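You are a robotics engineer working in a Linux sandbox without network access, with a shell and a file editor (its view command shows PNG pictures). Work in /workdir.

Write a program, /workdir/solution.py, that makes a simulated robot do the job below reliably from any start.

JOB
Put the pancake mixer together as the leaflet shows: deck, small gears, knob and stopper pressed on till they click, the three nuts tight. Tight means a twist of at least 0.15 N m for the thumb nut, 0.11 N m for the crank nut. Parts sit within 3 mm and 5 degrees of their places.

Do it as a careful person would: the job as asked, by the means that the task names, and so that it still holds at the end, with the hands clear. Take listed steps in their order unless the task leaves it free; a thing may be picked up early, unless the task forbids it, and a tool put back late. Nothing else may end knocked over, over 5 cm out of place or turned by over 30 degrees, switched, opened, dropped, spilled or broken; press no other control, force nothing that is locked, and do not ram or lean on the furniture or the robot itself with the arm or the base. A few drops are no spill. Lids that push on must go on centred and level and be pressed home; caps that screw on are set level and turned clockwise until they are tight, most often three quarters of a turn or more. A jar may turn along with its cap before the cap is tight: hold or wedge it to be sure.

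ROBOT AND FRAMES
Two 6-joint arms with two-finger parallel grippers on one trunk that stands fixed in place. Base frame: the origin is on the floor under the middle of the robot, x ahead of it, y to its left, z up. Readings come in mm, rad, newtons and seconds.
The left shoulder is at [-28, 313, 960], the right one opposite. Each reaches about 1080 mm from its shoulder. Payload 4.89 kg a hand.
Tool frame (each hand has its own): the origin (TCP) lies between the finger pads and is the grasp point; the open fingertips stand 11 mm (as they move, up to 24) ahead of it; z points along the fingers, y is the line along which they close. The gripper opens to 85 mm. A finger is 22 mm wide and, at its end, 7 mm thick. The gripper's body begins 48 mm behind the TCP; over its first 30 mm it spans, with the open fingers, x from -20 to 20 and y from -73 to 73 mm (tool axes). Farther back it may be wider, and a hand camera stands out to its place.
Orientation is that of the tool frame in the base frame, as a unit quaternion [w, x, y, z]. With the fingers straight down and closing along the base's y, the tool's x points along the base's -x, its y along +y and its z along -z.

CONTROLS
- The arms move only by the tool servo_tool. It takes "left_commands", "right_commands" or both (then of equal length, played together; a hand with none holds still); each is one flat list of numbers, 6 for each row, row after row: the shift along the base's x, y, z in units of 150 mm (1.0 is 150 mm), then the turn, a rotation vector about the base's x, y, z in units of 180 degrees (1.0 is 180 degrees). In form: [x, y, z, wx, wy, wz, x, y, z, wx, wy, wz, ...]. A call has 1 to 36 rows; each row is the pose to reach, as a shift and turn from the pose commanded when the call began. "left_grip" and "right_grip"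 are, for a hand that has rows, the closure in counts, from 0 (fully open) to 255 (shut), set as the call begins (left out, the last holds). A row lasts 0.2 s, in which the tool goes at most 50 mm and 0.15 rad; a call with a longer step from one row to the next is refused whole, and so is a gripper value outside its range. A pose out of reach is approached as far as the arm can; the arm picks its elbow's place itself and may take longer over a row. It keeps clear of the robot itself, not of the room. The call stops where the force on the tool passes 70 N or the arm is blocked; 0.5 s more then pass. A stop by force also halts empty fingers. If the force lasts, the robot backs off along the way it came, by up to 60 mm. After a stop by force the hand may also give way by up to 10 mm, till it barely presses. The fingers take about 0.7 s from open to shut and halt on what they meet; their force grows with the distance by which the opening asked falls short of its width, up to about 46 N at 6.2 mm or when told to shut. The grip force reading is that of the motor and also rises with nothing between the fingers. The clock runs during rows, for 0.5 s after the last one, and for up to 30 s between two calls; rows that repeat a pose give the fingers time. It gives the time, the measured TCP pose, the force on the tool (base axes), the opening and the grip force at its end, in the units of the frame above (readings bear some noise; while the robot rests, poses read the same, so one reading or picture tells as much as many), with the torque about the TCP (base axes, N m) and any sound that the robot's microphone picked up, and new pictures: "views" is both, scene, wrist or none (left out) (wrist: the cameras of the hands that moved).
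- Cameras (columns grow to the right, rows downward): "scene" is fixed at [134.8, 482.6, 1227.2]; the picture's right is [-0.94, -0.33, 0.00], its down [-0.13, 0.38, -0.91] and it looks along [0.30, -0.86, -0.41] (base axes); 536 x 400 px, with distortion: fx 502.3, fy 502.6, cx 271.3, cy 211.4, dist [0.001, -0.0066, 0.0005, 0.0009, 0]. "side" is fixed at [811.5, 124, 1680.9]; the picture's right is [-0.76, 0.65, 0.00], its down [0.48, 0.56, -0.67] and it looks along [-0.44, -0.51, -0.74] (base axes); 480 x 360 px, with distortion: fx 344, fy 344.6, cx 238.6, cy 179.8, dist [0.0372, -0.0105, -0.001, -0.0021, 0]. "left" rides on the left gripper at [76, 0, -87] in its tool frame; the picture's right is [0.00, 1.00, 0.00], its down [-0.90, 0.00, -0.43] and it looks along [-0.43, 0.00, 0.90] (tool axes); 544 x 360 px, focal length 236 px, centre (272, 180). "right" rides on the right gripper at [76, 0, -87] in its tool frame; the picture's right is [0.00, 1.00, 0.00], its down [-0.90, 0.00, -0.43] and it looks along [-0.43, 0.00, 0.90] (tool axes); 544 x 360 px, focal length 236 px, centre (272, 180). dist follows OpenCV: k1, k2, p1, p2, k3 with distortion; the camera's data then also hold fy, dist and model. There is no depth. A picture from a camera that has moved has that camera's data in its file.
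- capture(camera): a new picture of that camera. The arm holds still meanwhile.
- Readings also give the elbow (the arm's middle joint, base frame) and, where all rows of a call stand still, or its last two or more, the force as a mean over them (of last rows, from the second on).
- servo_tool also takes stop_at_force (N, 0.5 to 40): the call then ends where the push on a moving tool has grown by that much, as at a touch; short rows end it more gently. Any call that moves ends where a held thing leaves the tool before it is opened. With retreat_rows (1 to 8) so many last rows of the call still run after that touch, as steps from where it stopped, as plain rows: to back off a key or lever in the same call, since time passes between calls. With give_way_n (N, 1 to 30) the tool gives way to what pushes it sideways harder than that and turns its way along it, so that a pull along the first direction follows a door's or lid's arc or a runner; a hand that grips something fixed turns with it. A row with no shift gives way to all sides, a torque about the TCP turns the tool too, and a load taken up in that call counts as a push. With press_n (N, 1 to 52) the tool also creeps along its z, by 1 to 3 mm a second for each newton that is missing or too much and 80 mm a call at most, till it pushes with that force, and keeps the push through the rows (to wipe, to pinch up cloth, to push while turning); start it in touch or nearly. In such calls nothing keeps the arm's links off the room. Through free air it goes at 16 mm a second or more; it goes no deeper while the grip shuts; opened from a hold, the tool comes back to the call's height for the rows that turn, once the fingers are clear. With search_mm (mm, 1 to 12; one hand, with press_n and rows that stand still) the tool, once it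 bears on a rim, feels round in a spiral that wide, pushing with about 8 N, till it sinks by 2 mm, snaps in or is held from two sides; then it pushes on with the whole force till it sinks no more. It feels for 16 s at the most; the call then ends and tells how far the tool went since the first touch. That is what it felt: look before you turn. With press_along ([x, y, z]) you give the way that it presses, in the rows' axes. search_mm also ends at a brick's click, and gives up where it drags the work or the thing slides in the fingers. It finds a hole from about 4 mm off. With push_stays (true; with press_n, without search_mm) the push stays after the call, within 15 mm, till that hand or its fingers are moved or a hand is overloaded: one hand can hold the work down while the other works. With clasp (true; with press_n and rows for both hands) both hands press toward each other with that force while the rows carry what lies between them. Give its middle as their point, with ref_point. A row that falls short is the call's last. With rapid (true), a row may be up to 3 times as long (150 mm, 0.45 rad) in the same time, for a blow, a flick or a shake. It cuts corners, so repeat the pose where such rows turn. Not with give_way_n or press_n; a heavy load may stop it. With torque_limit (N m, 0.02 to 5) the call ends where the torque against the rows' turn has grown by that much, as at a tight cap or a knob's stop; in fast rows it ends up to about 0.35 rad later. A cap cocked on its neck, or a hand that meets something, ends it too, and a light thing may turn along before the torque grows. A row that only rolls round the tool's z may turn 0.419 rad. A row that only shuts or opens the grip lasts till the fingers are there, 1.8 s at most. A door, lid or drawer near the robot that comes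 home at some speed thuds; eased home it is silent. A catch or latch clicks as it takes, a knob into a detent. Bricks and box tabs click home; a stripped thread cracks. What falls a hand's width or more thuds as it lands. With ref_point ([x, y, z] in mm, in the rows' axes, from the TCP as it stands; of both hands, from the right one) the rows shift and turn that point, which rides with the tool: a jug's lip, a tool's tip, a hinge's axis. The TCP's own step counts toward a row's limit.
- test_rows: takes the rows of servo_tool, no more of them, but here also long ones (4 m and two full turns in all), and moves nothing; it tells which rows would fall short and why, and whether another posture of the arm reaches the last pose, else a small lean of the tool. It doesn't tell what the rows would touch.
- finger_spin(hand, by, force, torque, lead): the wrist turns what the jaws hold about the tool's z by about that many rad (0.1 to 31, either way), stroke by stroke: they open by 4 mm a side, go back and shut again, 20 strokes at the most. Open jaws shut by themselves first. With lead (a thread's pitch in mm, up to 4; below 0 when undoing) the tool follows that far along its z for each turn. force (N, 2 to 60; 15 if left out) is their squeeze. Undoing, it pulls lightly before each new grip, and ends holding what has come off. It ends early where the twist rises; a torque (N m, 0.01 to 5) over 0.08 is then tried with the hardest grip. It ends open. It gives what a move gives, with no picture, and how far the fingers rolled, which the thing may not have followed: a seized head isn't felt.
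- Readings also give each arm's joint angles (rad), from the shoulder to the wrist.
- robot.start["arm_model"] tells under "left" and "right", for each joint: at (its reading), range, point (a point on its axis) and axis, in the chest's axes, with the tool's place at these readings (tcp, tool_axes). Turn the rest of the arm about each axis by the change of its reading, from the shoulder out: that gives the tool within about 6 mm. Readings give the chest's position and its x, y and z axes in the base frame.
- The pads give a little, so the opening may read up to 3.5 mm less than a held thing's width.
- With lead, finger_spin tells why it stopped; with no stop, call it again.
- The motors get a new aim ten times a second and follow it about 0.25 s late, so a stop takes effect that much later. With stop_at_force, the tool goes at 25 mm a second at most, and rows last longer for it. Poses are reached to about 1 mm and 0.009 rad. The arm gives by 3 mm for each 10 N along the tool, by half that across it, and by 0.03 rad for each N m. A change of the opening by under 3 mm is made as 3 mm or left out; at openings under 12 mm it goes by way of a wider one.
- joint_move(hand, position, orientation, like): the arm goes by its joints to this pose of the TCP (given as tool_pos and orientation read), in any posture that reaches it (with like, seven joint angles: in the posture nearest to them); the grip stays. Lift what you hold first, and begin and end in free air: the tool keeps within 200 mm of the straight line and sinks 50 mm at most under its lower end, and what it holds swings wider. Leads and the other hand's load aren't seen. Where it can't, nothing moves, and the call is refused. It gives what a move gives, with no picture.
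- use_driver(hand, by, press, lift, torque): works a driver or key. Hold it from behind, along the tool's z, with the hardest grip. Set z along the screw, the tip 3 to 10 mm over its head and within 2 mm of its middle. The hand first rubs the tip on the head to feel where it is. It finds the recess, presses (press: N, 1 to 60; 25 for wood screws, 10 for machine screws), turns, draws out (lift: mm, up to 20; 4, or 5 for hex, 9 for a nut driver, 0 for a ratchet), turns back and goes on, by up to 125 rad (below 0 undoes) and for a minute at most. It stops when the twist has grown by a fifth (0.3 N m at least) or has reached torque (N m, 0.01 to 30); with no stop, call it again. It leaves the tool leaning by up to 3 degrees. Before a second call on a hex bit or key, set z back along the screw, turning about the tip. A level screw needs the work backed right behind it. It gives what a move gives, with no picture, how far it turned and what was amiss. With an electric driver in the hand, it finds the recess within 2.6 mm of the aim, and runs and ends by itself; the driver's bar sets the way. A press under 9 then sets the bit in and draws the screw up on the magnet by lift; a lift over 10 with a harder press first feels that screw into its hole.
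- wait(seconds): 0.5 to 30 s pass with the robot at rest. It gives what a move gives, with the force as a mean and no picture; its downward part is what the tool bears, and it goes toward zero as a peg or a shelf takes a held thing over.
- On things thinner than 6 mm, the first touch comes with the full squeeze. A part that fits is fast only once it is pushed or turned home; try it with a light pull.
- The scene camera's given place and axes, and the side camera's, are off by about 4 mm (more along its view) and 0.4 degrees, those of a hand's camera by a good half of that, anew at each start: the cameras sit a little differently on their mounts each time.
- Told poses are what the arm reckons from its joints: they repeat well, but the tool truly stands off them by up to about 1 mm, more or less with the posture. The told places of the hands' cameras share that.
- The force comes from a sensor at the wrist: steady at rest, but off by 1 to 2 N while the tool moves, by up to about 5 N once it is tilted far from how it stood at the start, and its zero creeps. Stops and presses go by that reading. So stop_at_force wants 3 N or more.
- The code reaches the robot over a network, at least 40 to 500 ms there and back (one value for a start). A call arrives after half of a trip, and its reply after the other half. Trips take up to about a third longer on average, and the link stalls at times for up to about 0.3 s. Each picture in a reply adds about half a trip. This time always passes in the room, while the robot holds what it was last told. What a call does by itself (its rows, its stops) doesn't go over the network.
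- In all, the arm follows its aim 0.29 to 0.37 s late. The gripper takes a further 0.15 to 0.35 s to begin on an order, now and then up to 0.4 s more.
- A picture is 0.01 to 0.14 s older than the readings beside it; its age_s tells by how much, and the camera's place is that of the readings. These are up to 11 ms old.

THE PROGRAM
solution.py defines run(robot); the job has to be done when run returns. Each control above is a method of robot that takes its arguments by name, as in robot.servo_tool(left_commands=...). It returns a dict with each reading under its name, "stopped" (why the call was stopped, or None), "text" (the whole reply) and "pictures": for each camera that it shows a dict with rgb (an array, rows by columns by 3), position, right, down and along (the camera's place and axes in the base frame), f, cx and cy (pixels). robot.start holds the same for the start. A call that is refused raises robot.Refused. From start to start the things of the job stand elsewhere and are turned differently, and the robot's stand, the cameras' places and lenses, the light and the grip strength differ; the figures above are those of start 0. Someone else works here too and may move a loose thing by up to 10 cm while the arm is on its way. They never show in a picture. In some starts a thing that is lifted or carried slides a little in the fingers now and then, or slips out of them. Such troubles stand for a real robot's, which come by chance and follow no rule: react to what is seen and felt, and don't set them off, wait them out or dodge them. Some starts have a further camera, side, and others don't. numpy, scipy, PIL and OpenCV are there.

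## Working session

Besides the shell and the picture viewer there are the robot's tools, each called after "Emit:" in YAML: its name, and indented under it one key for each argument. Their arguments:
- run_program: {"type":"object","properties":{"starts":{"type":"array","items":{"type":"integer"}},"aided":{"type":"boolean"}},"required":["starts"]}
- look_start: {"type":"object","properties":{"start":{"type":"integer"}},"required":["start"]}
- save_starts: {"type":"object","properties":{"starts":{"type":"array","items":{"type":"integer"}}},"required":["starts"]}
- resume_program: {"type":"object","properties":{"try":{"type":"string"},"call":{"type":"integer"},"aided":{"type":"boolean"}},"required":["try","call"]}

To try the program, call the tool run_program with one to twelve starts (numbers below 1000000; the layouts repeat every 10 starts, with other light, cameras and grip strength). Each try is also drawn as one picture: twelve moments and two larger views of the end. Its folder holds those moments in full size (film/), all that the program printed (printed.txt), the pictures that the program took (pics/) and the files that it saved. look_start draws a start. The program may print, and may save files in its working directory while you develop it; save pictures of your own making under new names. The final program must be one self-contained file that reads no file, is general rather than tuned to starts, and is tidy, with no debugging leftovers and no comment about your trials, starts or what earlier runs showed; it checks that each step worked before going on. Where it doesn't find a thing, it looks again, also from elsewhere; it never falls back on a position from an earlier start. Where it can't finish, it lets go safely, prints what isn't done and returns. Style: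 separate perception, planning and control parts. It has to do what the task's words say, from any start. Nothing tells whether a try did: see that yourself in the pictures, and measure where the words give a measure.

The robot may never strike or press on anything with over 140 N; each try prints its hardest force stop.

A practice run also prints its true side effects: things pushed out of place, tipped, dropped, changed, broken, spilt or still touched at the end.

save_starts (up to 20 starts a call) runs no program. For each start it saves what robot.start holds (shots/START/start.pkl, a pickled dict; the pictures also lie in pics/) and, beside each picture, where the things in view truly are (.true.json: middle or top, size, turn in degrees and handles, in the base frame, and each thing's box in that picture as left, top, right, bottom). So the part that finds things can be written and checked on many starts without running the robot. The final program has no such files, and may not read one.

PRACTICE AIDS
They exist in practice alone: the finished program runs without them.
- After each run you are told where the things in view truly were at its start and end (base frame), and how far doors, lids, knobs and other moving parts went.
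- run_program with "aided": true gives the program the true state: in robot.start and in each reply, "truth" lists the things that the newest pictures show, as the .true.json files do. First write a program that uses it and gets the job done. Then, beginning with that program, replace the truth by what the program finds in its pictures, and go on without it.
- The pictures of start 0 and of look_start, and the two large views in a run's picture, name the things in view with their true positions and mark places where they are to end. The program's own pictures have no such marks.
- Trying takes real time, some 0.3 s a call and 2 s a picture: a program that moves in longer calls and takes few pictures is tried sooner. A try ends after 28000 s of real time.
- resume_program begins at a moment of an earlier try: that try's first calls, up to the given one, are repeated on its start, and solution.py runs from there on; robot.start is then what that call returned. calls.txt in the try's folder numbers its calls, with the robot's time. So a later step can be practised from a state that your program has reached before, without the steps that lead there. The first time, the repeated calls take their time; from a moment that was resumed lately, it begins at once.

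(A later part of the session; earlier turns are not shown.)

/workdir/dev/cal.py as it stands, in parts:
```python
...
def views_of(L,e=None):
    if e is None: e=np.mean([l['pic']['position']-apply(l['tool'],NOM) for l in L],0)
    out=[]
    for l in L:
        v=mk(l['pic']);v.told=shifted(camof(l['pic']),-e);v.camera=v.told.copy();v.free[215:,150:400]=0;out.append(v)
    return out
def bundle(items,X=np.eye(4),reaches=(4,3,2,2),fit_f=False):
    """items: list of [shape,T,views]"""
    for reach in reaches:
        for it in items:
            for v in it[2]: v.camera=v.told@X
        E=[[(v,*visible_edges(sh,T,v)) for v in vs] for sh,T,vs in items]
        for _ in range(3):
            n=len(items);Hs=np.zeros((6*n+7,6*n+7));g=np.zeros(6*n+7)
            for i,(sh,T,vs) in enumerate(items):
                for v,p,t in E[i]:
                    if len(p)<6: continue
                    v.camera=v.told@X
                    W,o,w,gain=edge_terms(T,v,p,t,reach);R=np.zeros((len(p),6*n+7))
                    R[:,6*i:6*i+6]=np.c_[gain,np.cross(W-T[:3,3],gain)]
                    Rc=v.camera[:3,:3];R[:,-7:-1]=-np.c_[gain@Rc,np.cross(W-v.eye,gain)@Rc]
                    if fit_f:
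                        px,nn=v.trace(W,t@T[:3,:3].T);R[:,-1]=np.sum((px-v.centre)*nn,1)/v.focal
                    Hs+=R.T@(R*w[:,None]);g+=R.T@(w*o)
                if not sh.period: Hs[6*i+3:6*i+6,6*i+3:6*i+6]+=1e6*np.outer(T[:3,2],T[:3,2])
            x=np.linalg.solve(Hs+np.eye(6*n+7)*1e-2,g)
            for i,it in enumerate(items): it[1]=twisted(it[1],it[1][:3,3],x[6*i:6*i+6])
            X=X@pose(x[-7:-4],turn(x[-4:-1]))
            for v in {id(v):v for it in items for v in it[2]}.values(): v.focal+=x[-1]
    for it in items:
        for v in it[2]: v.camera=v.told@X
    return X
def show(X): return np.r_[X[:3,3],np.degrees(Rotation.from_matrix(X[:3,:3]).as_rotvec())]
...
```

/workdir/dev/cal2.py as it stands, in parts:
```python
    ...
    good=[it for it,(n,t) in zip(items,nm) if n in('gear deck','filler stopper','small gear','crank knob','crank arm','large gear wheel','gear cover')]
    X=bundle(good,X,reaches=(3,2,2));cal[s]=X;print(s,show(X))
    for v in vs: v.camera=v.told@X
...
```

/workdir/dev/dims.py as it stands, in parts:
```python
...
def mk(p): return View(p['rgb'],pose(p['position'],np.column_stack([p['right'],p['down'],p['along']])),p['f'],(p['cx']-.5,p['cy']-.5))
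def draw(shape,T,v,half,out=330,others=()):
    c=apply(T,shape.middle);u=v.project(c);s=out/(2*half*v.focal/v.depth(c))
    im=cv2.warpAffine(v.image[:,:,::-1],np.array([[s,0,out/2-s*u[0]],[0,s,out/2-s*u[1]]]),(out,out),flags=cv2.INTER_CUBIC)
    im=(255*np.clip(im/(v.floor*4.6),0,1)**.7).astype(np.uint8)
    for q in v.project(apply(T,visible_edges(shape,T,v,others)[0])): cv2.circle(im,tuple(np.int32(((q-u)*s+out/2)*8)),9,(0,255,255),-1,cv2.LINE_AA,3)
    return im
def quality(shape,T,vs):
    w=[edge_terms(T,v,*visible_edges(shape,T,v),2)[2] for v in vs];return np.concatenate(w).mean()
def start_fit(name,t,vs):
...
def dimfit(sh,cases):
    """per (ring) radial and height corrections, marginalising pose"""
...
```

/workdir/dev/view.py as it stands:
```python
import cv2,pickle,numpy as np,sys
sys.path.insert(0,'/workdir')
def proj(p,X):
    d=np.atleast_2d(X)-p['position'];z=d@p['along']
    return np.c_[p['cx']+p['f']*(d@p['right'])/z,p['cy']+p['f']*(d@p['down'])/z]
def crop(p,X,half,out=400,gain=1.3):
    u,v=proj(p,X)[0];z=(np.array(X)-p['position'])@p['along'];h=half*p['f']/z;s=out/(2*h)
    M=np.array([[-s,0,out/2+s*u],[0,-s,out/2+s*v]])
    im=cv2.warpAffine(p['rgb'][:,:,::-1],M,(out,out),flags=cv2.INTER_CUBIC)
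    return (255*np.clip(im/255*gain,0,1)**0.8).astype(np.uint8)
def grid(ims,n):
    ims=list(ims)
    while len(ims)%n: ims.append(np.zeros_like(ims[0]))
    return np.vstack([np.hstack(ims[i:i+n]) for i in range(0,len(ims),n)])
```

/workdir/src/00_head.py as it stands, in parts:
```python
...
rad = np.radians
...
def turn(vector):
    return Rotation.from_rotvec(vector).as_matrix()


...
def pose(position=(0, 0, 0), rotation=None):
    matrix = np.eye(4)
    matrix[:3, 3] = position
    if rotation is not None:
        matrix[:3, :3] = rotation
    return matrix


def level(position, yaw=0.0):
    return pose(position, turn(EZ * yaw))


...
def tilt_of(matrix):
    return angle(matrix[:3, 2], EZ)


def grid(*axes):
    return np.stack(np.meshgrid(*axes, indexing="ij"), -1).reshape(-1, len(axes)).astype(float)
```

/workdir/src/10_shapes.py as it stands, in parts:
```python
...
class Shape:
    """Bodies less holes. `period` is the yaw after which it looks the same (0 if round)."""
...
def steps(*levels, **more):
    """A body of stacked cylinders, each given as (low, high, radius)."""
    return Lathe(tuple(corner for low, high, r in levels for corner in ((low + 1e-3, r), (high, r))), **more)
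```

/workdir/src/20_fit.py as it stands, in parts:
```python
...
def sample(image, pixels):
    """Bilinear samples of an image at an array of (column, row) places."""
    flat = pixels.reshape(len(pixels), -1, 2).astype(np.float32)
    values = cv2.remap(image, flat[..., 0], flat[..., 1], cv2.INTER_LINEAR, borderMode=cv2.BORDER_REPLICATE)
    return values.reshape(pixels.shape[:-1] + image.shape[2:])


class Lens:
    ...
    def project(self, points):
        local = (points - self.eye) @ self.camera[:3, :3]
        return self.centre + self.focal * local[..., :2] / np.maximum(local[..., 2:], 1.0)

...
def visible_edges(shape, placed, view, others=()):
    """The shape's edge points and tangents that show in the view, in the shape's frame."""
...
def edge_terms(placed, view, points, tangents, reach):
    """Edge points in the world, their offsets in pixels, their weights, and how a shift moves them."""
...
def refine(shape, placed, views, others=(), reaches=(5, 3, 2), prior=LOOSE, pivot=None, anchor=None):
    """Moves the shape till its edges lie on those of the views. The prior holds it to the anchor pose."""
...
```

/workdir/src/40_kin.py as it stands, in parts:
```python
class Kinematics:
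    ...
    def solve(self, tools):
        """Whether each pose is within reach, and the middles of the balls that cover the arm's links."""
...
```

View /workdir/tmp/a.png

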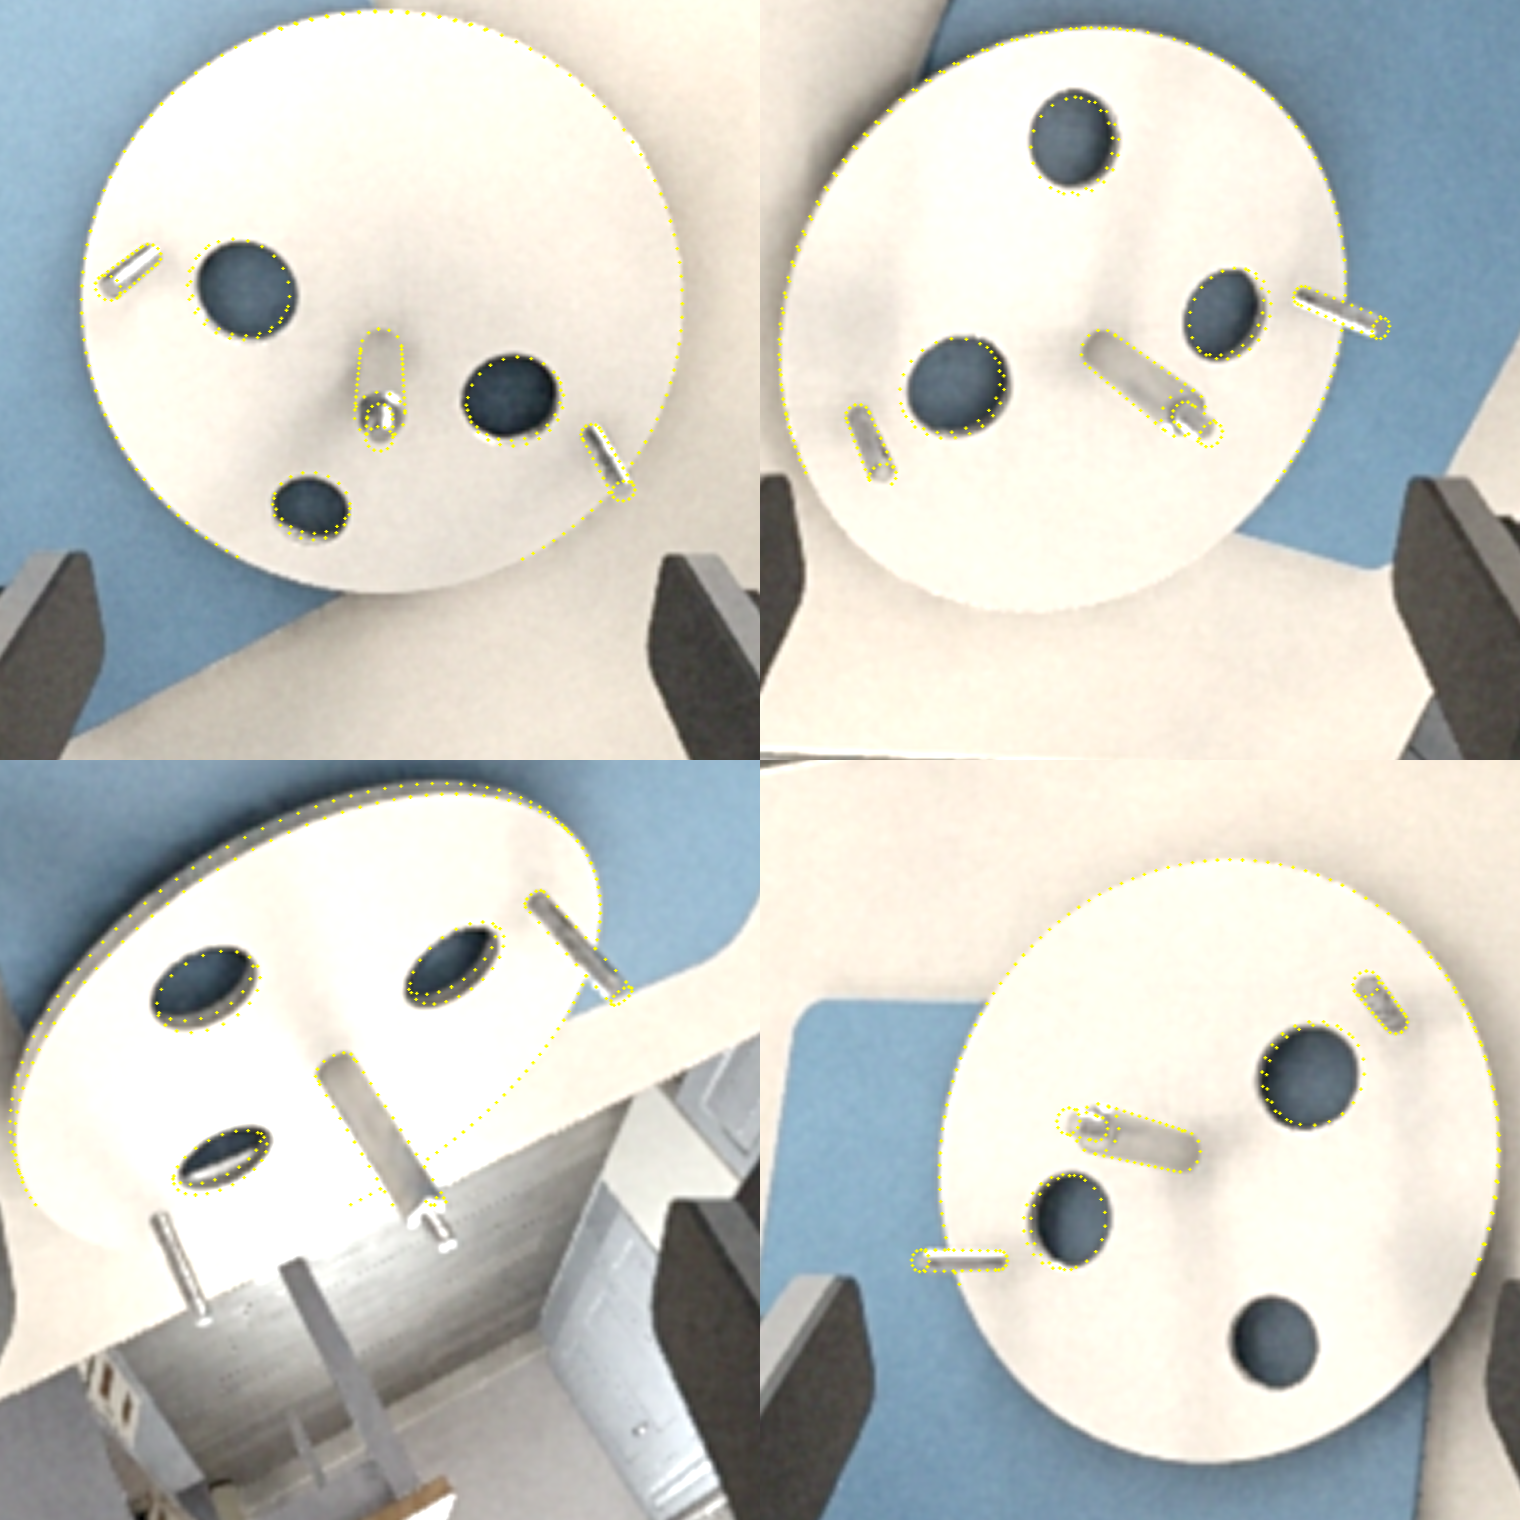

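```bash
cd /workdir/dev && python3 - <<'E'
s=open('cal.py').read()
s=s.replace("            x=np.linalg.solve(Hs+np.eye(6*n+7)*1e-2,g)\n","""            a=np.array([0,-.43,.903]);P=np.eye(3)*2+np.outer(a,a)*zprior;Hs[-7:-4,-7:-4]+=P;g[-7:-4]-=P@X[:3,3]
            x=np.linalg.solve(Hs+np.eye(6*n+7)*1e-2,g)
""").replace("fit_f=False","fit_f=False,zprior=0")
open('cal.py','w').write(s)
s=open('cal2.py').read()
s=s.replace("bundle(good,X,reaches=(3,2,2))","bundle(good,X,reaches=(3,2,2),zprior=1e4)")
open('cal2.py','w').write(s)
s=open('dims.py').read()
s=s.replace("w=[edge_terms(T,v,*visible_edges(shape,T,v),2)[2] for v in vs];","w=[edge_terms(T,v,*e,2)[2] for v in vs for e in [visible_edges(shape,T,v)] if len(e[0])]+[[0]];")
open('dims.py','w').write(s)
E
python3 -c "
import numpy as np
print('tool z in camera axes', np.array([[0,1,0],[-.903,0,-.43],[-.43,0,.903]])@[0,0,1])"; time python3 cal2.py
```

```text
tool z in camera axes [ 0.    -0.43   0.903]
0 [0.96 0.63 0.3  0.29 0.05 0.1 ]
1 [-0.62  0.03  0.02  0.12 -0.28 -0.31]
2 [ 0.16  0.11  0.05 -0.   -0.05  0.15]
3 [-1.07 -0.27 -0.13  0.19  0.67  0.01]
4 [ 0.03  0.39  0.18  0.14 -0.17 -0.24]
5 [ 0.62 -0.14 -0.07  0.19 -0.07  0.14]
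6 [-1.37 -0.58 -0.28  0.05 -0.04 -0.02]
7 [ 0.14  0.29  0.14  0.01  0.12 -0.2 ]
8 [ 0.94 -0.33 -0.16 -0.31  0.09 -0.23]
9 [ 1.01 -0.51 -0.24  0.04 -0.14  0.21]
mixer bowl 10 q [0.36 0.24 0.37 0.28 0.35 0.34 0.34 0.36 0.36 0.28] err [-0.2 -0.4  0.1 -0.4  0.3] [0.8 0.7 2.2 2.2 1.1]
    [0.0, 'rim', 12.0, 76.0] dr 0.02 dz -0.07 n 296
    [0.0, 'rim', 101.0, 87.0] dr 0.11 dz -0.05 n 194
    [0.0, 'rim', 105.0, 87.0] dr 0.08 dz -0.13 n 928
    [0.0, 'side', 12.0, 101.0] dr 0.19  n 0
    [0.0, 'side', 101.0, 105.0] dr -0.00  n 13
    [1.0, 'rim', 5.0, 81.0] dr -0.09 dz 0.07 n 212
    [1.0, 'rim', 105.0, 81.0] dr 0.16 dz 0.19 n 773
gear deck 6 q [0.75 0.75 0.75 0.77 0.76 0.7 ] err [ 0.4 -0.5  0.5 -0.   0.2] [0.7 0.7 1.9 1.9 0.1]
    [0.0, 'rim', 8.0, 87.0] dr 0.08 dz 0.97 n 315
    [0.0, 'rim', 12.0, 87.0] dr 0.03 dz -0.22 n 1712
    [0.0, 'side', 8.0, 12.0] dr 0.12  n 11
    [1.0, 'rim', 12.0, 6.0] dr -0.02 dz -0.05 n 82
    [1.0, 'rim', 62.0, 3.0] dr -0.13 dz 0.54 n 60
    [1.0, 'rim', 62.0, 6.0] dr -0.12 dz -0.13 n 124
    [1.0, 'rim', 73.0, 3.0] dr -0.24 dz -0.53 n 83
    [1.0, 'side', 12.0, 62.0] dr -0.15  n 229
    [1.0, 'side', 62.0, 73.0] dr -0.04  n 42
    (2, 'at', 70, 0, 'out') -0.05
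    [2.0, 'rim', 48.0, 3.0] dr -0.21 dz -0.67 n 53
    [2.0, 'side', 12.0, 48.0] dr -0.07  n 138
    (3, 'at', -70, 0, 'out') -0.00
    [3.0, 'rim', 48.0, 3.0] dr -0.35 dz -0.43 n 48
    [3.0, 'side', 12.0, 48.0] dr -0.16  n 136
    (4, 'at', 42, 0, 'out') -0.04
    [4.0, 'rim', 8.0, 14.5] dr 0.17 dz 0.67 n 126
    [4.0, 'rim', 12.0, 14.5] dr 0.06 dz -0.33 n 308
    (5, 'at', -42, 0, 'out') -0.03
    [5.0, 'rim', 8.0, 14.5] dr 0.21 dz 0.44 n 121
    [5.0, 'rim', 12.0, 14.5] dr 0.06 dz -0.30 n 304
    (6, 'at', 0, -60, 'out') 0.01
    [6.0, 'rim', 8.0, 12.5] dr 0.20 dz 0.31 n 120
    [6.0, 'rim', 12.0, 12.5] dr 0.10 dz -0.27 n 273
filler stopper 8 q [0.7  0.68 0.71 0.65 0.64 0.71 0.7  0.62] err [ 0.  -0.4 -1.3 -1.8  1.1] [1.  1.5 2.6 2.6 0.7]
    [0.0, 'rim', 0.0, 12.3] dr -0.06 dz -0.01 n 33
    [0.0, 'rim', 7.0, 16.0] dr -0.02 dz 0.33 n 399
    [0.0, 'rim', 10.0, 8.0] dr -0.04 dz 0.64 n 170
    [0.0, 'rim', 10.0, 16.0] dr 0.04 dz -0.34 n 865
    [0.0, 'rim', 23.0, 8.0] dr -0.11 dz -0.60 n 252
    [0.0, 'side', 7.0, 10.0] dr -0.00  n 41
    [0.0, 'side', 10.0, 23.0] dr -0.07  n 132
wire beater 14 q [0.64 0.55 0.59 0.55 0.57 0.61 0.64 0.69 0.64 0.65 0.57 0.55 0.55 0.58] err [ 0.2 -0.2  0.2  0.2  1. ] [0.8 1.3 2.1 2.1 0.8]
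    [0.0, 'rim', 78.0, 14.0] dr 0.33 dz 0.95 n 112
    [0.0, 'rim', 87.0, 18.0] dr -0.14 dz -0.58 n 670
    [0.0, 'rim', 94.0, 5.0] dr -0.05 dz 0.32 n 102
    [0.0, 'rim', 94.0, 18.0] dr -0.03 dz -0.12 n 986
    [0.0, 'rim', 106.0, 5.0] dr -0.11 dz -0.56 n 100
    [0.0, 'side', 87.0, 94.0] dr -0.13  n 106
    [0.0, 'side', 94.0, 106.0] dr -0.03  n 106
    [1.0, 'side', 6.0, 60.0] dr 0.02  n 879
small gear 11 q [0.55 0.52 0.43 0.31 0.76 0.32 0.31 0.72 0.79 0.74 0.65] err [-0.4 -0.6 -0.3 -0.3  1.1] [1.  1.  1.8 1.8 2.8]
    [0.0, 'rim', 0.0, 14.0] dr -0.03 dz 0.05 n 541
    [0.0, 'rim', 12.0, 14.0] dr 0.18 dz -0.10 n 1527
    [1.0, 'rim', 0.0, 5.0] dr 0.09 dz 0.03 n 97
    [1.0, 'rim', 12.0, 5.0] dr -0.04 dz 0.02 n 307
large gear wheel 7 q [0.41 0.38 0.4  0.36 0.44 0.39 0.38] err [ 0.2 -0.4  1.6  1.6  2.9] [0.6 1.3 1.6 1.6 1.2]
    [0.0, 'rim', 0.0, 32.0] dr 0.09 dz 0.20 n 344
    [0.0, 'rim', 12.0, 32.0] dr 0.13 dz 0.20 n 1331
    [1.0, 'rim', 12.0, 11.0] dr -0.04 dz -0.09 n 120
    [1.0, 'rim', 36.0, 9.0] dr 0.01 dz -0.02 n 147
    [1.0, 'rim', 36.0, 11.0] dr -0.04 dz 0.09 n 222
    [1.0, 'rim', 50.0, 9.0] dr -0.12 dz -0.30 n 129
    [1.0, 'side', 12.0, 36.0] dr -0.06  n 208
    [1.0, 'side', 36.0, 50.0] dr -0.04  n 109
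    [2.0, 'rim', 50.0, 6.3] dr -0.06 dz -0.09 n 128
gear cover 9 q [0.7  0.65 0.66 0.67 0.69 0.67 0.65 0.67 0.61] err [ 0.5 -0.2 -2.9 -2.9  0.6] [0.8 0.9 2.7 2.7 0.2]
    [0.0, 'rim', 0.0, 38.0] dr -0.12 dz -0.07 n 545
    [0.0, 'rim', 27.0, 38.0] dr -0.05 dz -0.91 n 1689
    [0.0, 'side', 0.0, 27.0] dr -0.02  n 179
    [1.0, 'rim', 36.0, 17.0] dr 0.06 dz 1.12 n 352
    [1.0, 'side', 27.0, 36.0] dr -0.03  n 79
    [2.0, 'rim', 0.0, 35.0] dr 0.26 dz 0.10 n 2
    [2.0, 'rim', 24.0, 35.0] dr -0.00 dz -0.34 n 340
    [3.0, 'rim', 36.0, 11.7] dr -0.18 dz 1.36 n 217
    (4, 'at', 70, 0, 'out') -0.01
    [4.0, 'rim', 27.0, 3.7] dr -0.07 dz -0.56 n 164
    (5, 'at', -70, 0, 'out') 0.07
    [5.0, 'rim', 27.0, 3.7] dr -0.06 dz -0.68 n 143
thumb nut 18 q [0.58 0.58 0.51 0.6  0.51 0.56 0.56 0.57 0.56 0.56 0.65 0.59 0.52 0.6  0.62 0.58 0.6  0.64] err [ 0.3 -0.2 -2.3 -2.   5.8] [1.1 1.2 2.5 2.5 1.3]
    [0.0, 'rim', 0.0, 8.0] dr 0.15 dz -0.12 n 2
    [0.0, 'rim', 4.0, 11.8] dr 0.06 dz 0.28 n 812
    [0.0, 'rim', 15.5, 11.8] dr -0.06 dz -0.15 n 1227
    [0.0, 'side', 4.0, 15.5] dr 0.07  n 353
crank nut 4 q [0.51 0.55 0.47 0.44] err [-0.2  0.1 -1.3 -1.   3.3] [1.7 1.5 2.2 2.2 1. ]
    [0.0, 'rim', 0.0, 13.5] dr 0.05 dz 0.59 n 185
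    [0.0, 'rim', 2.5, 11.8] dr 0.06 dz 0.08 n 80
    [0.0, 'rim', 2.5, 13.5] dr 0.16 dz -0.17 n 238
    [0.0, 'rim', 15.5, 11.8] dr -0.09 dz -0.49 n 231
    [0.0, 'side', 0.0, 2.5] dr 0.15  n 14
    [0.0, 'side', 2.5, 15.5] dr 0.11  n 47
crank arm 7 q [0.6  0.66 0.6  0.68 0.65 0.64 0.64] err [ 0.7 -0.4 -0.9 -0.6  1.2] [1.  0.9 2.  2.  0.2]
    [0.0, 'rim', 0.0, 15.0] dr -0.03 dz 0.70 n 419
    [0.0, 'rim', 12.0, 15.0] dr -0.06 dz -0.38 n 1022
    [0.0, 'side', 0.0, 12.0] dr 0.08  n 107
    (1, 'at', 54, 0, 'out') 0.33
    [1.0, 'rim', 28.0, 5.0] dr -0.07 dz -0.77 n 127
    [1.0, 'side', 12.0, 28.0] dr -0.05  n 109
    [2.0, 'rim', 0.0, 9.3] dr 0.10 dz 0.47 n 106
    [2.0, 'rim', 12.0, 9.3] dr 0.06 dz -0.03 n 313
crank knob 7 q [0.59 0.57 0.61 0.67 0.62 0.61 0.55] err [ 0.1 -0.3 -1.8 -2.3  2. ] [0.7 0.9 2.7 2.7 0.6]
    [0.0, 'rim', 0.0, 9.5] dr 0.14 dz 0.31 n 137
    [0.0, 'rim', 31.0, 10.5] dr 0.43 dz -0.39 n 415
    [0.0, 'side', 0.0, 8.0] dr 0.09  n 103
    [0.0, 'side', 8.0, 20.0] dr 0.18  n 219
    [0.0, 'side', 20.0, 26.0] dr 0.19  n 80
    [0.0, 'side', 26.0, 31.0] dr 0.24  n 82
real	0m17.458s
user	0m19.030s
sys	0m0.939s
```

View /workdir/tmp/a.png

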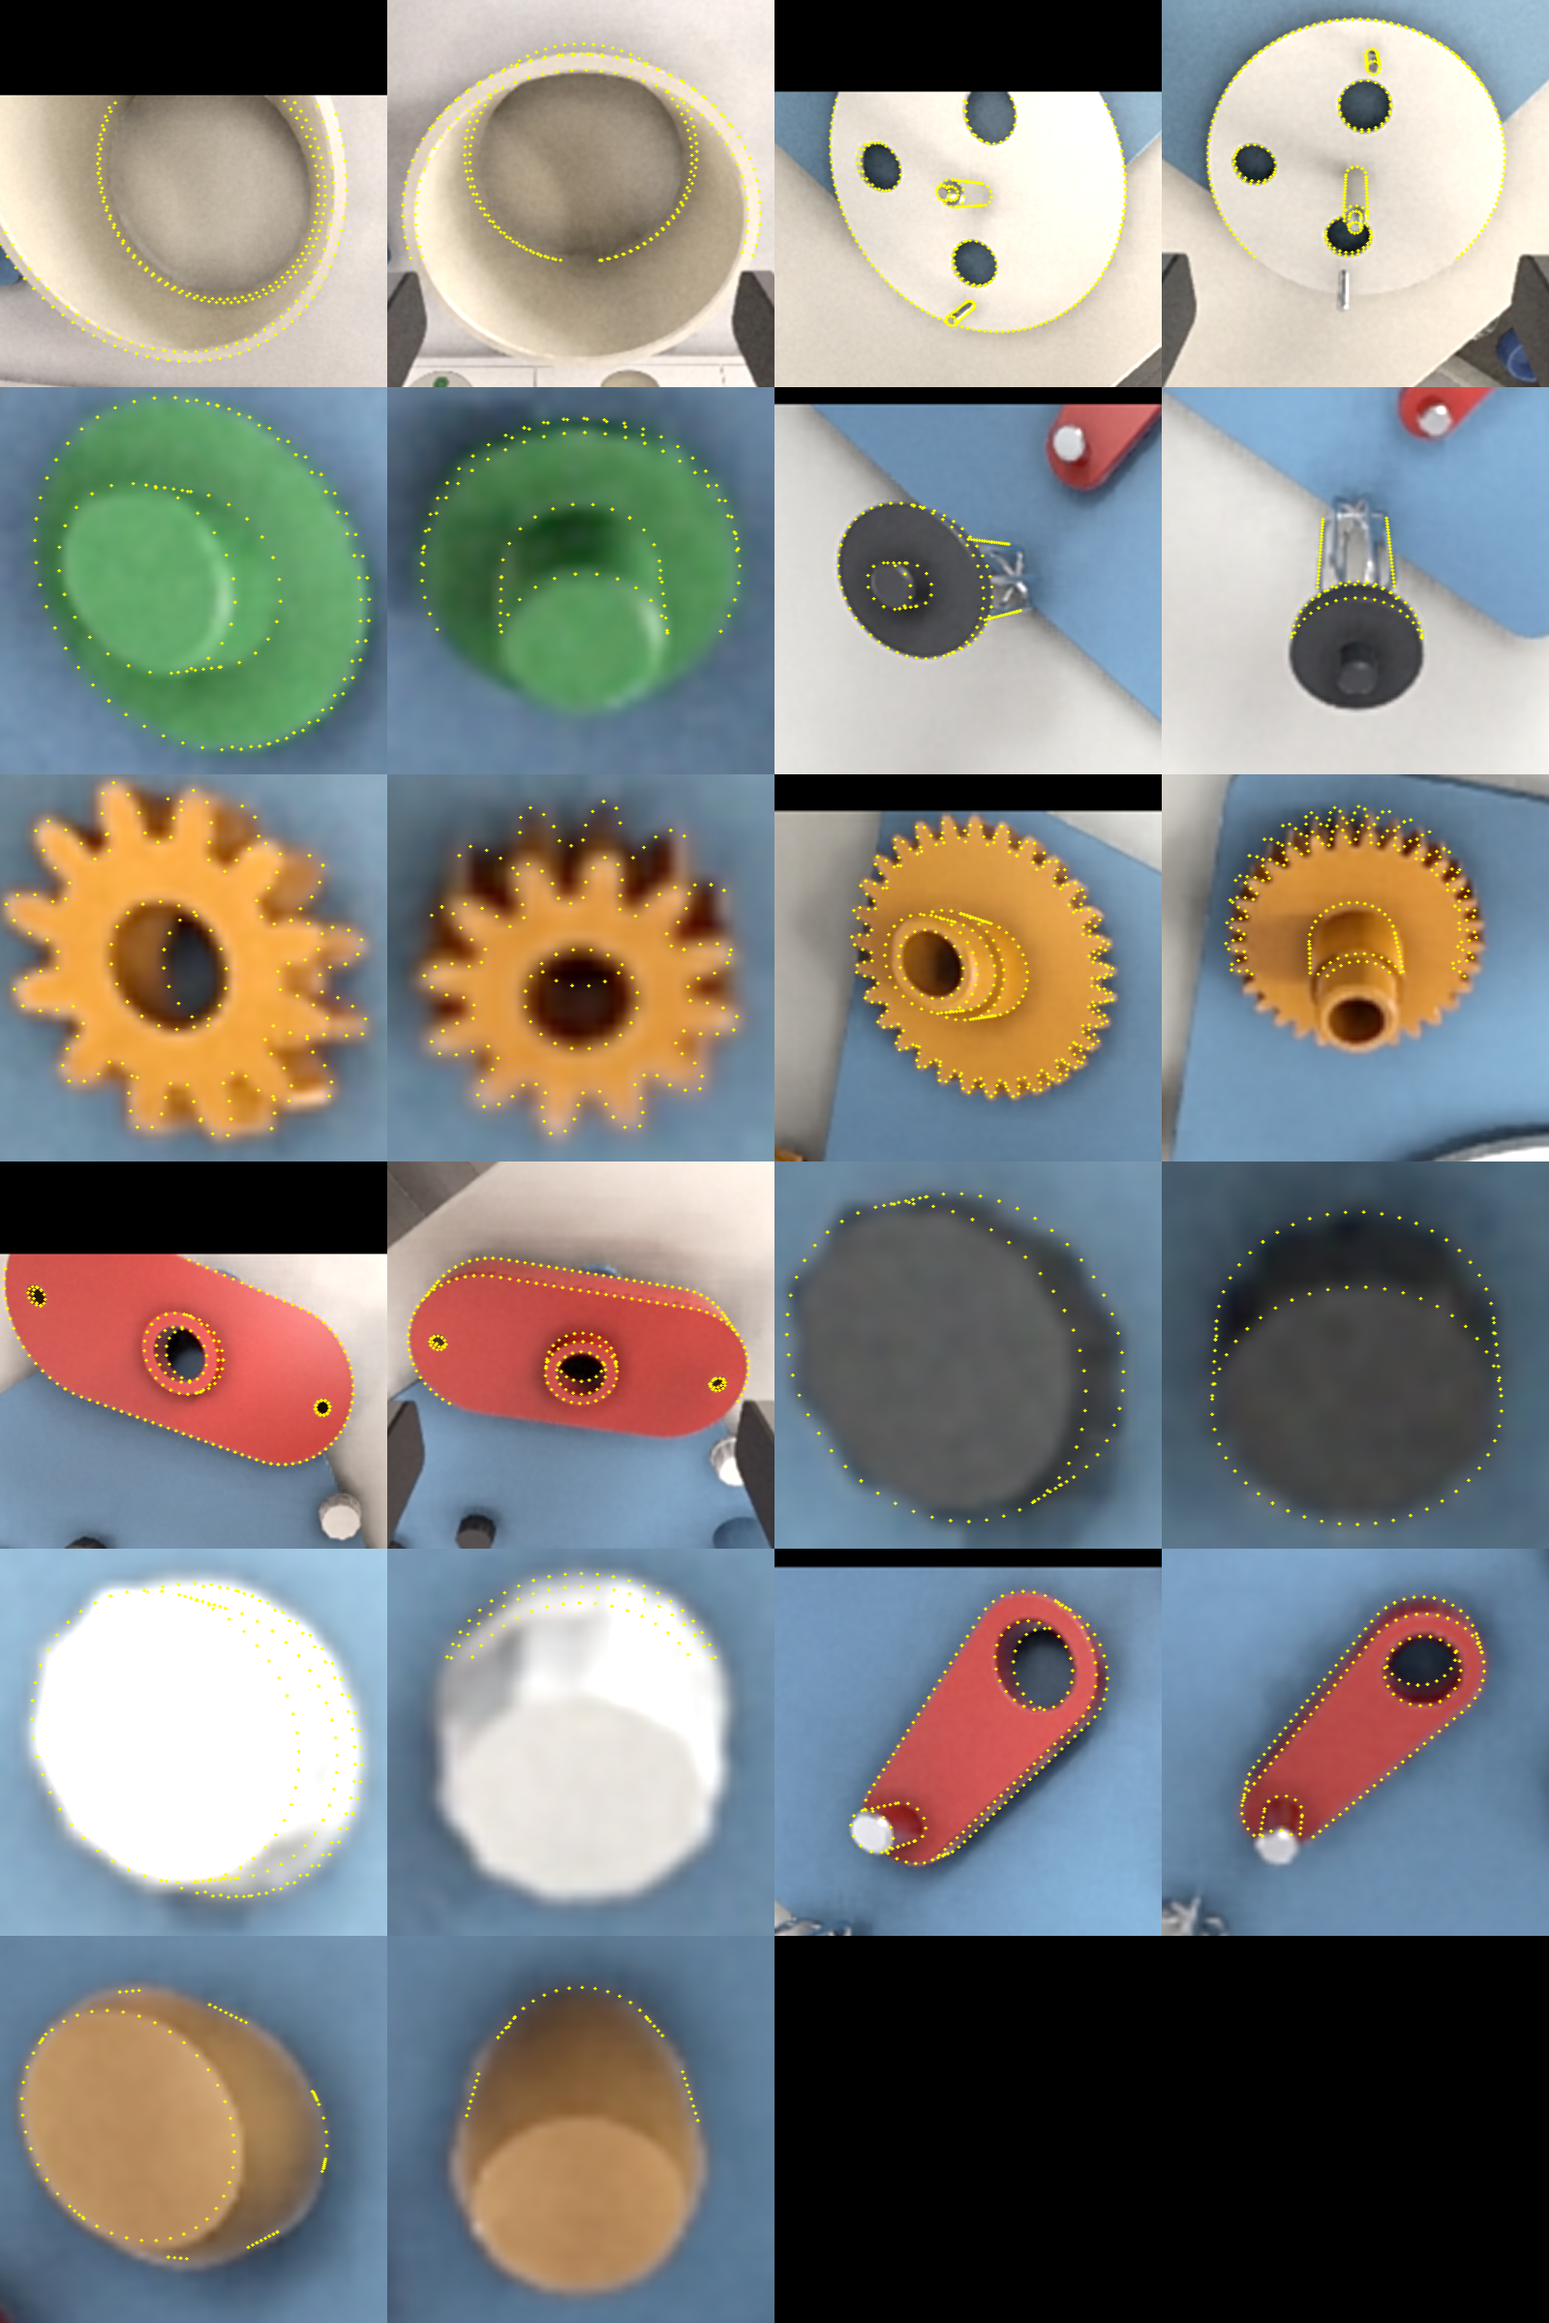

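```bash
cd /workdir/dev && cat > teeth.py <<'E'
from cal import *
L=pickle.load(open('/workdir/runs/008_start7/log.pkl','rb'))['log']
vs=views_of(L);dv=[v for v,l in zip(vs,L) if l['name'] in('roll','tilt','shift','low')]
sh=S['gear deck'];it=[[sh,level([499,-80,749],rad(31)),dv]]
X=bundle(it,reaches=(6,4,3,2,2));T=it[0][1];print(show(X),T[:3,3]);dimfit(sh,[(T,dv)])
for v in vs: v.camera=v.told@X;v.free[215:240]=1
def rect(v,c,z,half,out=500):
    g=np.linspace(-half,half,out);P=np.stack(np.broadcast_arrays(c[0]+g[None,:],c[1]-g[:,None],z),-1)
    return np.clip(sample(v.image,v.project(P))[:,:,::-1]*1.1,0,255).astype(np.uint8)
ims=[]
g=[v for v,l in zip(vs,L) if l['name']=='large gear wheel']
c=np.array([315.3,-261.2])
ims+=[rect(v,c,761,38) for v in g[:3]]
b=np.linspace(0,2*np.pi,720,endpoint=False)
for v in g[:3]:
  for r in (29,30,31):
    P=np.c_[c[0]+r*np.cos(b),c[1]+r*np.sin(b),761+0*b];y=sample(v.image,v.project(P))[:,0];F=np.abs(np.fft.rfft(y));print(r,20+np.argsort(-F[20:50])[:4],end=' ')
g=[v for v,l in zip(vs,L) if l['name']=='mixer bowl']
for v in g: v.free[:]=1
T=refine(S['mixer bowl'],level([412,-462,740]),g);print(T[:3,3])
ims+=[draw(S['mixer bowl'],T,v,120,500) for v in g[1:]]
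cv2.imwrite('/workdir/tmp/a.png',V.grid(ims,3))
E
python3 teeth.py
```

```text
[ 0.68  2.27 -0.23  0.01 -0.02 -0.29] [499.54 -79.91 749.34]
    [0.0, 'rim', 0.0, 80.0] dr 0.26 dz -0.18 n 9
    [0.0, 'rim', 8.0, 87.0] dr -0.00 dz 0.05 n 503
    [0.0, 'rim', 12.0, 87.0] dr 0.01 dz 0.22 n 2324
    [0.0, 'side', 8.0, 12.0] dr 0.00  n 22
    [1.0, 'rim', 12.0, 6.0] dr -0.06 dz 0.28 n 127
    [1.0, 'rim', 62.0, 3.0] dr -0.11 dz 0.63 n 83
    [1.0, 'rim', 62.0, 6.0] dr -0.12 dz 0.08 n 124
    [1.0, 'rim', 73.0, 3.0] dr -0.25 dz -0.26 n 95
    [1.0, 'side', 12.0, 62.0] dr -0.11  n 392
    [1.0, 'side', 62.0, 73.0] dr -0.04  n 53
    (2, 'at', 70, 0, 'out') -0.08
    [2.0, 'rim', 48.0, 3.0] dr -0.24 dz -0.41 n 80
    [2.0, 'side', 12.0, 48.0] dr -0.08  n 233
    (3, 'at', -70, 0, 'out') 0.03
    [3.0, 'rim', 48.0, 3.0] dr -0.25 dz -0.17 n 107
    [3.0, 'side', 12.0, 48.0] dr -0.08  n 304
    (4, 'at', 42, 0, 'out') 0.04
    [4.0, 'rim', 8.0, 14.5] dr 0.26 dz -0.21 n 207
    [4.0, 'rim', 12.0, 14.5] dr 0.09 dz 0.08 n 399
    (5, 'at', -42, 0, 'out') -0.07
    [5.0, 'rim', 8.0, 14.5] dr 0.28 dz -0.18 n 212
    [5.0, 'rim', 12.0, 14.5] dr 0.13 dz 0.13 n 404
    (6, 'at', 0, -60, 'out') -0.09
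    [6.0, 'rim', 8.0, 12.5] dr 0.28 dz -0.20 n 150
    [6.0, 'rim', 12.0, 12.5] dr 0.11 dz 0.15 n 296
29 [27 26 29 30] 30 [27 29 26 30] 31 [27 29 30 28] 29 [27 26 28 30] 30 [27 28 30 31] 31 [28 31 30 27] 29 [28 27 26 29] 30 [28 27 29 32] 31 [28 29 32 27] [ 413.1  -462.74  740.48]
```

View /workdir/tmp/a.png

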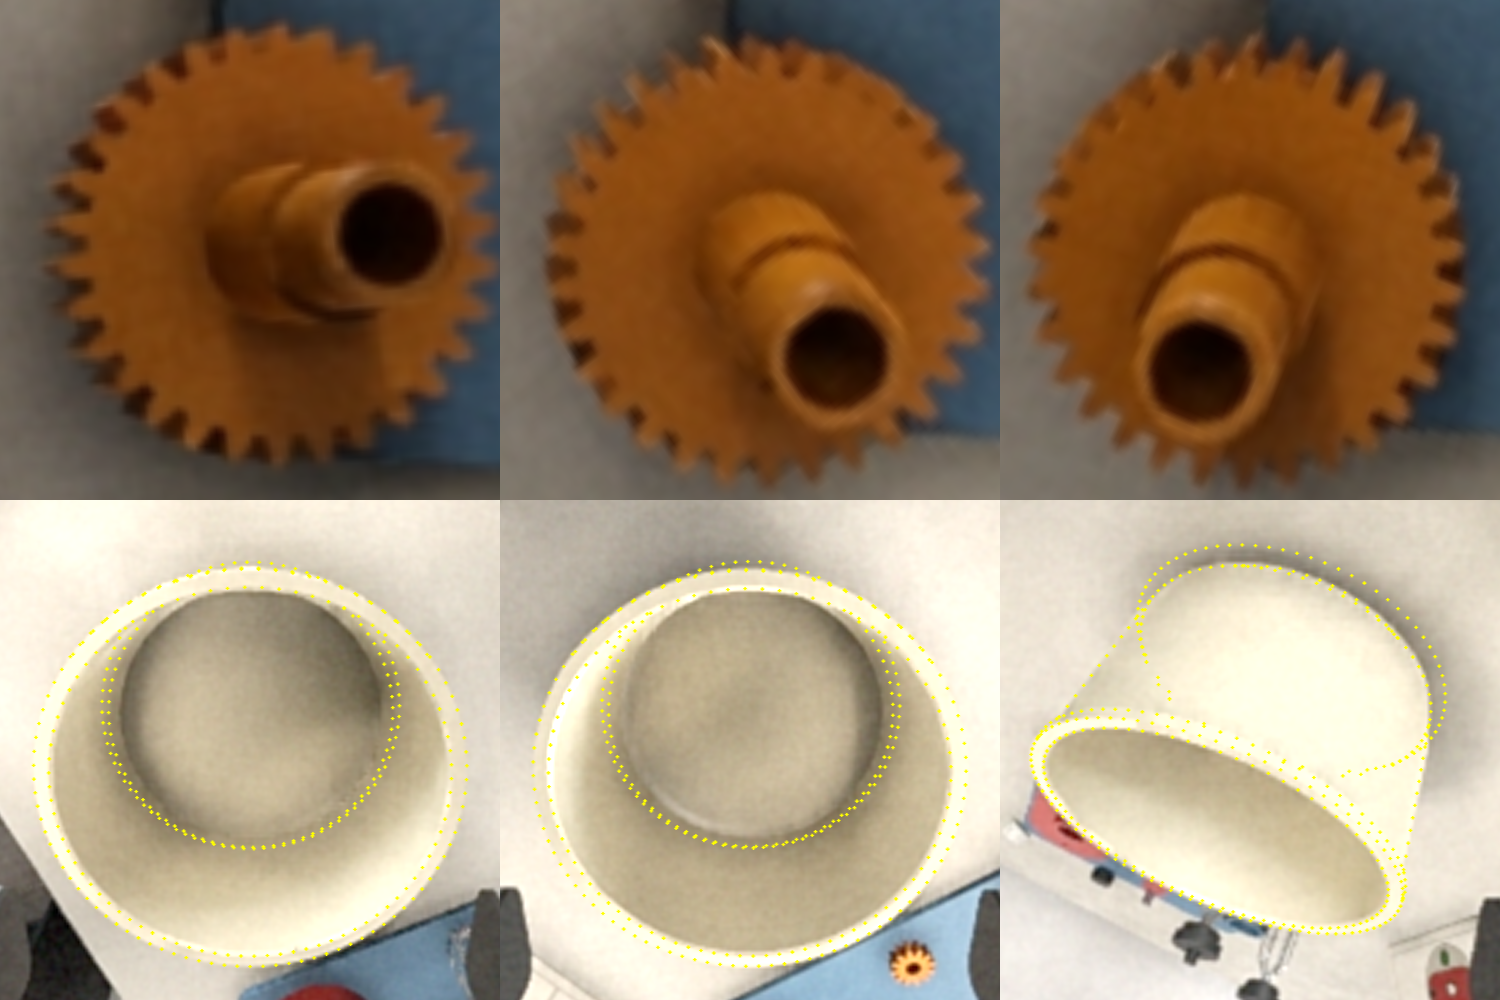

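```bash
cd /workdir/dev && cat > teeth.py <<'E'
from cal import *
L=pickle.load(open('/workdir/runs/008_start7/log.pkl','rb'))['log']
vs=views_of(L);X=pose([.68,2.27,-.23],turn(rad([.01,-.02,-.29])))
for v in vs: v.camera=v.told@X;v.free[215:240]=1
g=[v for v,l in zip(vs,L) if l['name']=='large gear wheel']
res=[]
for n in (29,30,31,32):
  for r in (32,33):
    TOOTH_FORM[n]=((0,.2,.65,1),(0,0,4.5,4.5))
    sh=Shape([rod(0,12,r,teeth=n),steps((12,36,11),(36,50,9))],[rod(0,50,6.3)],period=2*np.pi/n,spacing=2)
    best=max(((quality(sh,T,g),T) for T in (refine(sh,level([315.5,-261,749],sh.period*i/4),g,reaches=(4,3,2)) for i in range(4))),key=lambda a:a[0])
    print(n,r,round(best[0],3),best[1][:3,3],np.degrees(tilt_of(best[1])));res.append((best[0],n,r,best[1]))
_,n,r,T=max(res,key=lambda a:a[0])
def scan(n,mk,T,g,rs):
  out=[]
  for r in rs:
    for a in (.05,.2,.35):
        for b in (.55,.7,.85):
            for d in (3.5,4.5,5.5):
                TOOTH_FORM[n]=((0,a,b,1),(0,0,d,d));sh=mk(r);out.append((round(quality(sh,T,g),3),r,a,b,d))
  print(sorted(out)[::-1][:5]);return max(out)
mk1=lambda r:Shape([rod(0,12,r,teeth=n),steps((12,36,11),(36,50,9))],[rod(0,50,6.3)],period=2*np.pi/n,spacing=2)
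_,r,a,b,d=scan(n,mk1,T,g,(r-.5,r,r+.5));TOOTH_FORM[n]=((0,a,b,1),(0,0,d,d));sh=mk1(r);T=refine(sh,T,g);dimfit(sh,[(T,g)]);print(T[:3,3])
ims=[draw(sh,T,v,42,500) for v in g[1:4]]
g=[v for v,l in zip(vs,L) if l['name']=='small gear'];sh=S['small gear']
T=max(((quality(sh,T,g),T) for T in (refine(sh,level([421.5,-274,749],sh.period*i/4),g,reaches=(4,3,2)) for i in range(4))),key=lambda a:a[0])[1];print(T[:3,3],quality(sh,T,g))
mk2=lambda r:Shape([rod(0,12,r,teeth=12)],[rod(0,12,5)],period=rad(30),spacing=1.5)
_,r,a,b,d=scan(12,mk2,T,g,(14,14.4,14.8));TOOTH_FORM[12]=((0,a,b,1),(0,0,d,d));sh=mk2(r);T=refine(sh,T,g);dimfit(sh,[(T,g)])
ims+=[draw(sh,T,v,20,500) for v in g[1:4]]
cv2.imwrite('/workdir/tmp/a.png',V.grid(ims,3))
E
python3 teeth.py
```

```text
29 32 0.385 [ 316.28 -260.99  750.49] 0.42230736332333796
29 33 0.398 [ 316.4  -261.05  750.05] 0.5853858465194669
30 32 0.39 [ 316.12 -260.96  749.5 ] 0.15566124128452666
30 33 0.428 [ 316.36 -260.91  749.69] 0.41344694584872366
31 32 0.373 [ 316.1  -261.17  749.77] 0.3862867497213476
31 33 0.394 [ 316.38 -261.29  749.42] 0.6295477828812808
32 32 0.375 [ 316.12 -261.17  749.82] 0.40725360844013714
32 33 0.392 [ 316.35 -261.21  749.57] 0.5795238616520494
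[(np.float64(0.449), 32.5, 0.35, 0.7, 3.5), (np.float64(0.448), 32.5, 0.2, 0.85, 3.5), (np.float64(0.444), 32.5, 0.35, 0.55, 3.5), (np.float64(0.443), 32.5, 0.35, 0.85, 3.5), (np.float64(0.442), 33, 0.2, 0.85, 4.5)]
    [0.0, 'rim', 0.0, 32.5] dr -0.22 dz -0.02 n 54
    [0.0, 'rim', 12.0, 32.5] dr -0.00 dz 0.13 n 451
    [1.0, 'rim', 12.0, 11.0] dr -0.18 dz -0.01 n 23
    [1.0, 'rim', 36.0, 9.0] dr -0.05 dz 0.38 n 54
    [1.0, 'rim', 36.0, 11.0] dr -0.08 dz 0.43 n 74
    [1.0, 'rim', 50.0, 9.0] dr -0.21 dz 0.09 n 57
    [1.0, 'side', 12.0, 36.0] dr -0.02  n 77
    [1.0, 'side', 36.0, 50.0] dr -0.07  n 46
    [2.0, 'rim', 0.0, 6.3] dr -0.15 dz -0.03 n 7
    [2.0, 'rim', 50.0, 6.3] dr -0.14 dz -0.97 n 58
[ 316.57 -260.94  750.85]
[ 421.68 -273.4   749.46] 0.7644611673118511
[(np.float64(0.772), 14, 0.2, 0.85, 4.5), (np.float64(0.76), 14.4, 0.2, 0.7, 4.5), (np.float64(0.748), 14, 0.2, 0.7, 3.5), (np.float64(0.741), 14.4, 0.05, 0.85, 4.5), (np.float64(0.741), 14, 0.2, 0.7, 4.5)]
    [0.0, 'rim', 0.0, 14.0] dr -0.05 dz -0.07 n 125
    [0.0, 'rim', 12.0, 14.0] dr 0.11 dz -0.12 n 449
    [1.0, 'rim', 0.0, 5.0] dr 0.15 dz 0.27 n 23
    [1.0, 'rim', 12.0, 5.0] dr 0.03 dz -0.08 n 107
```

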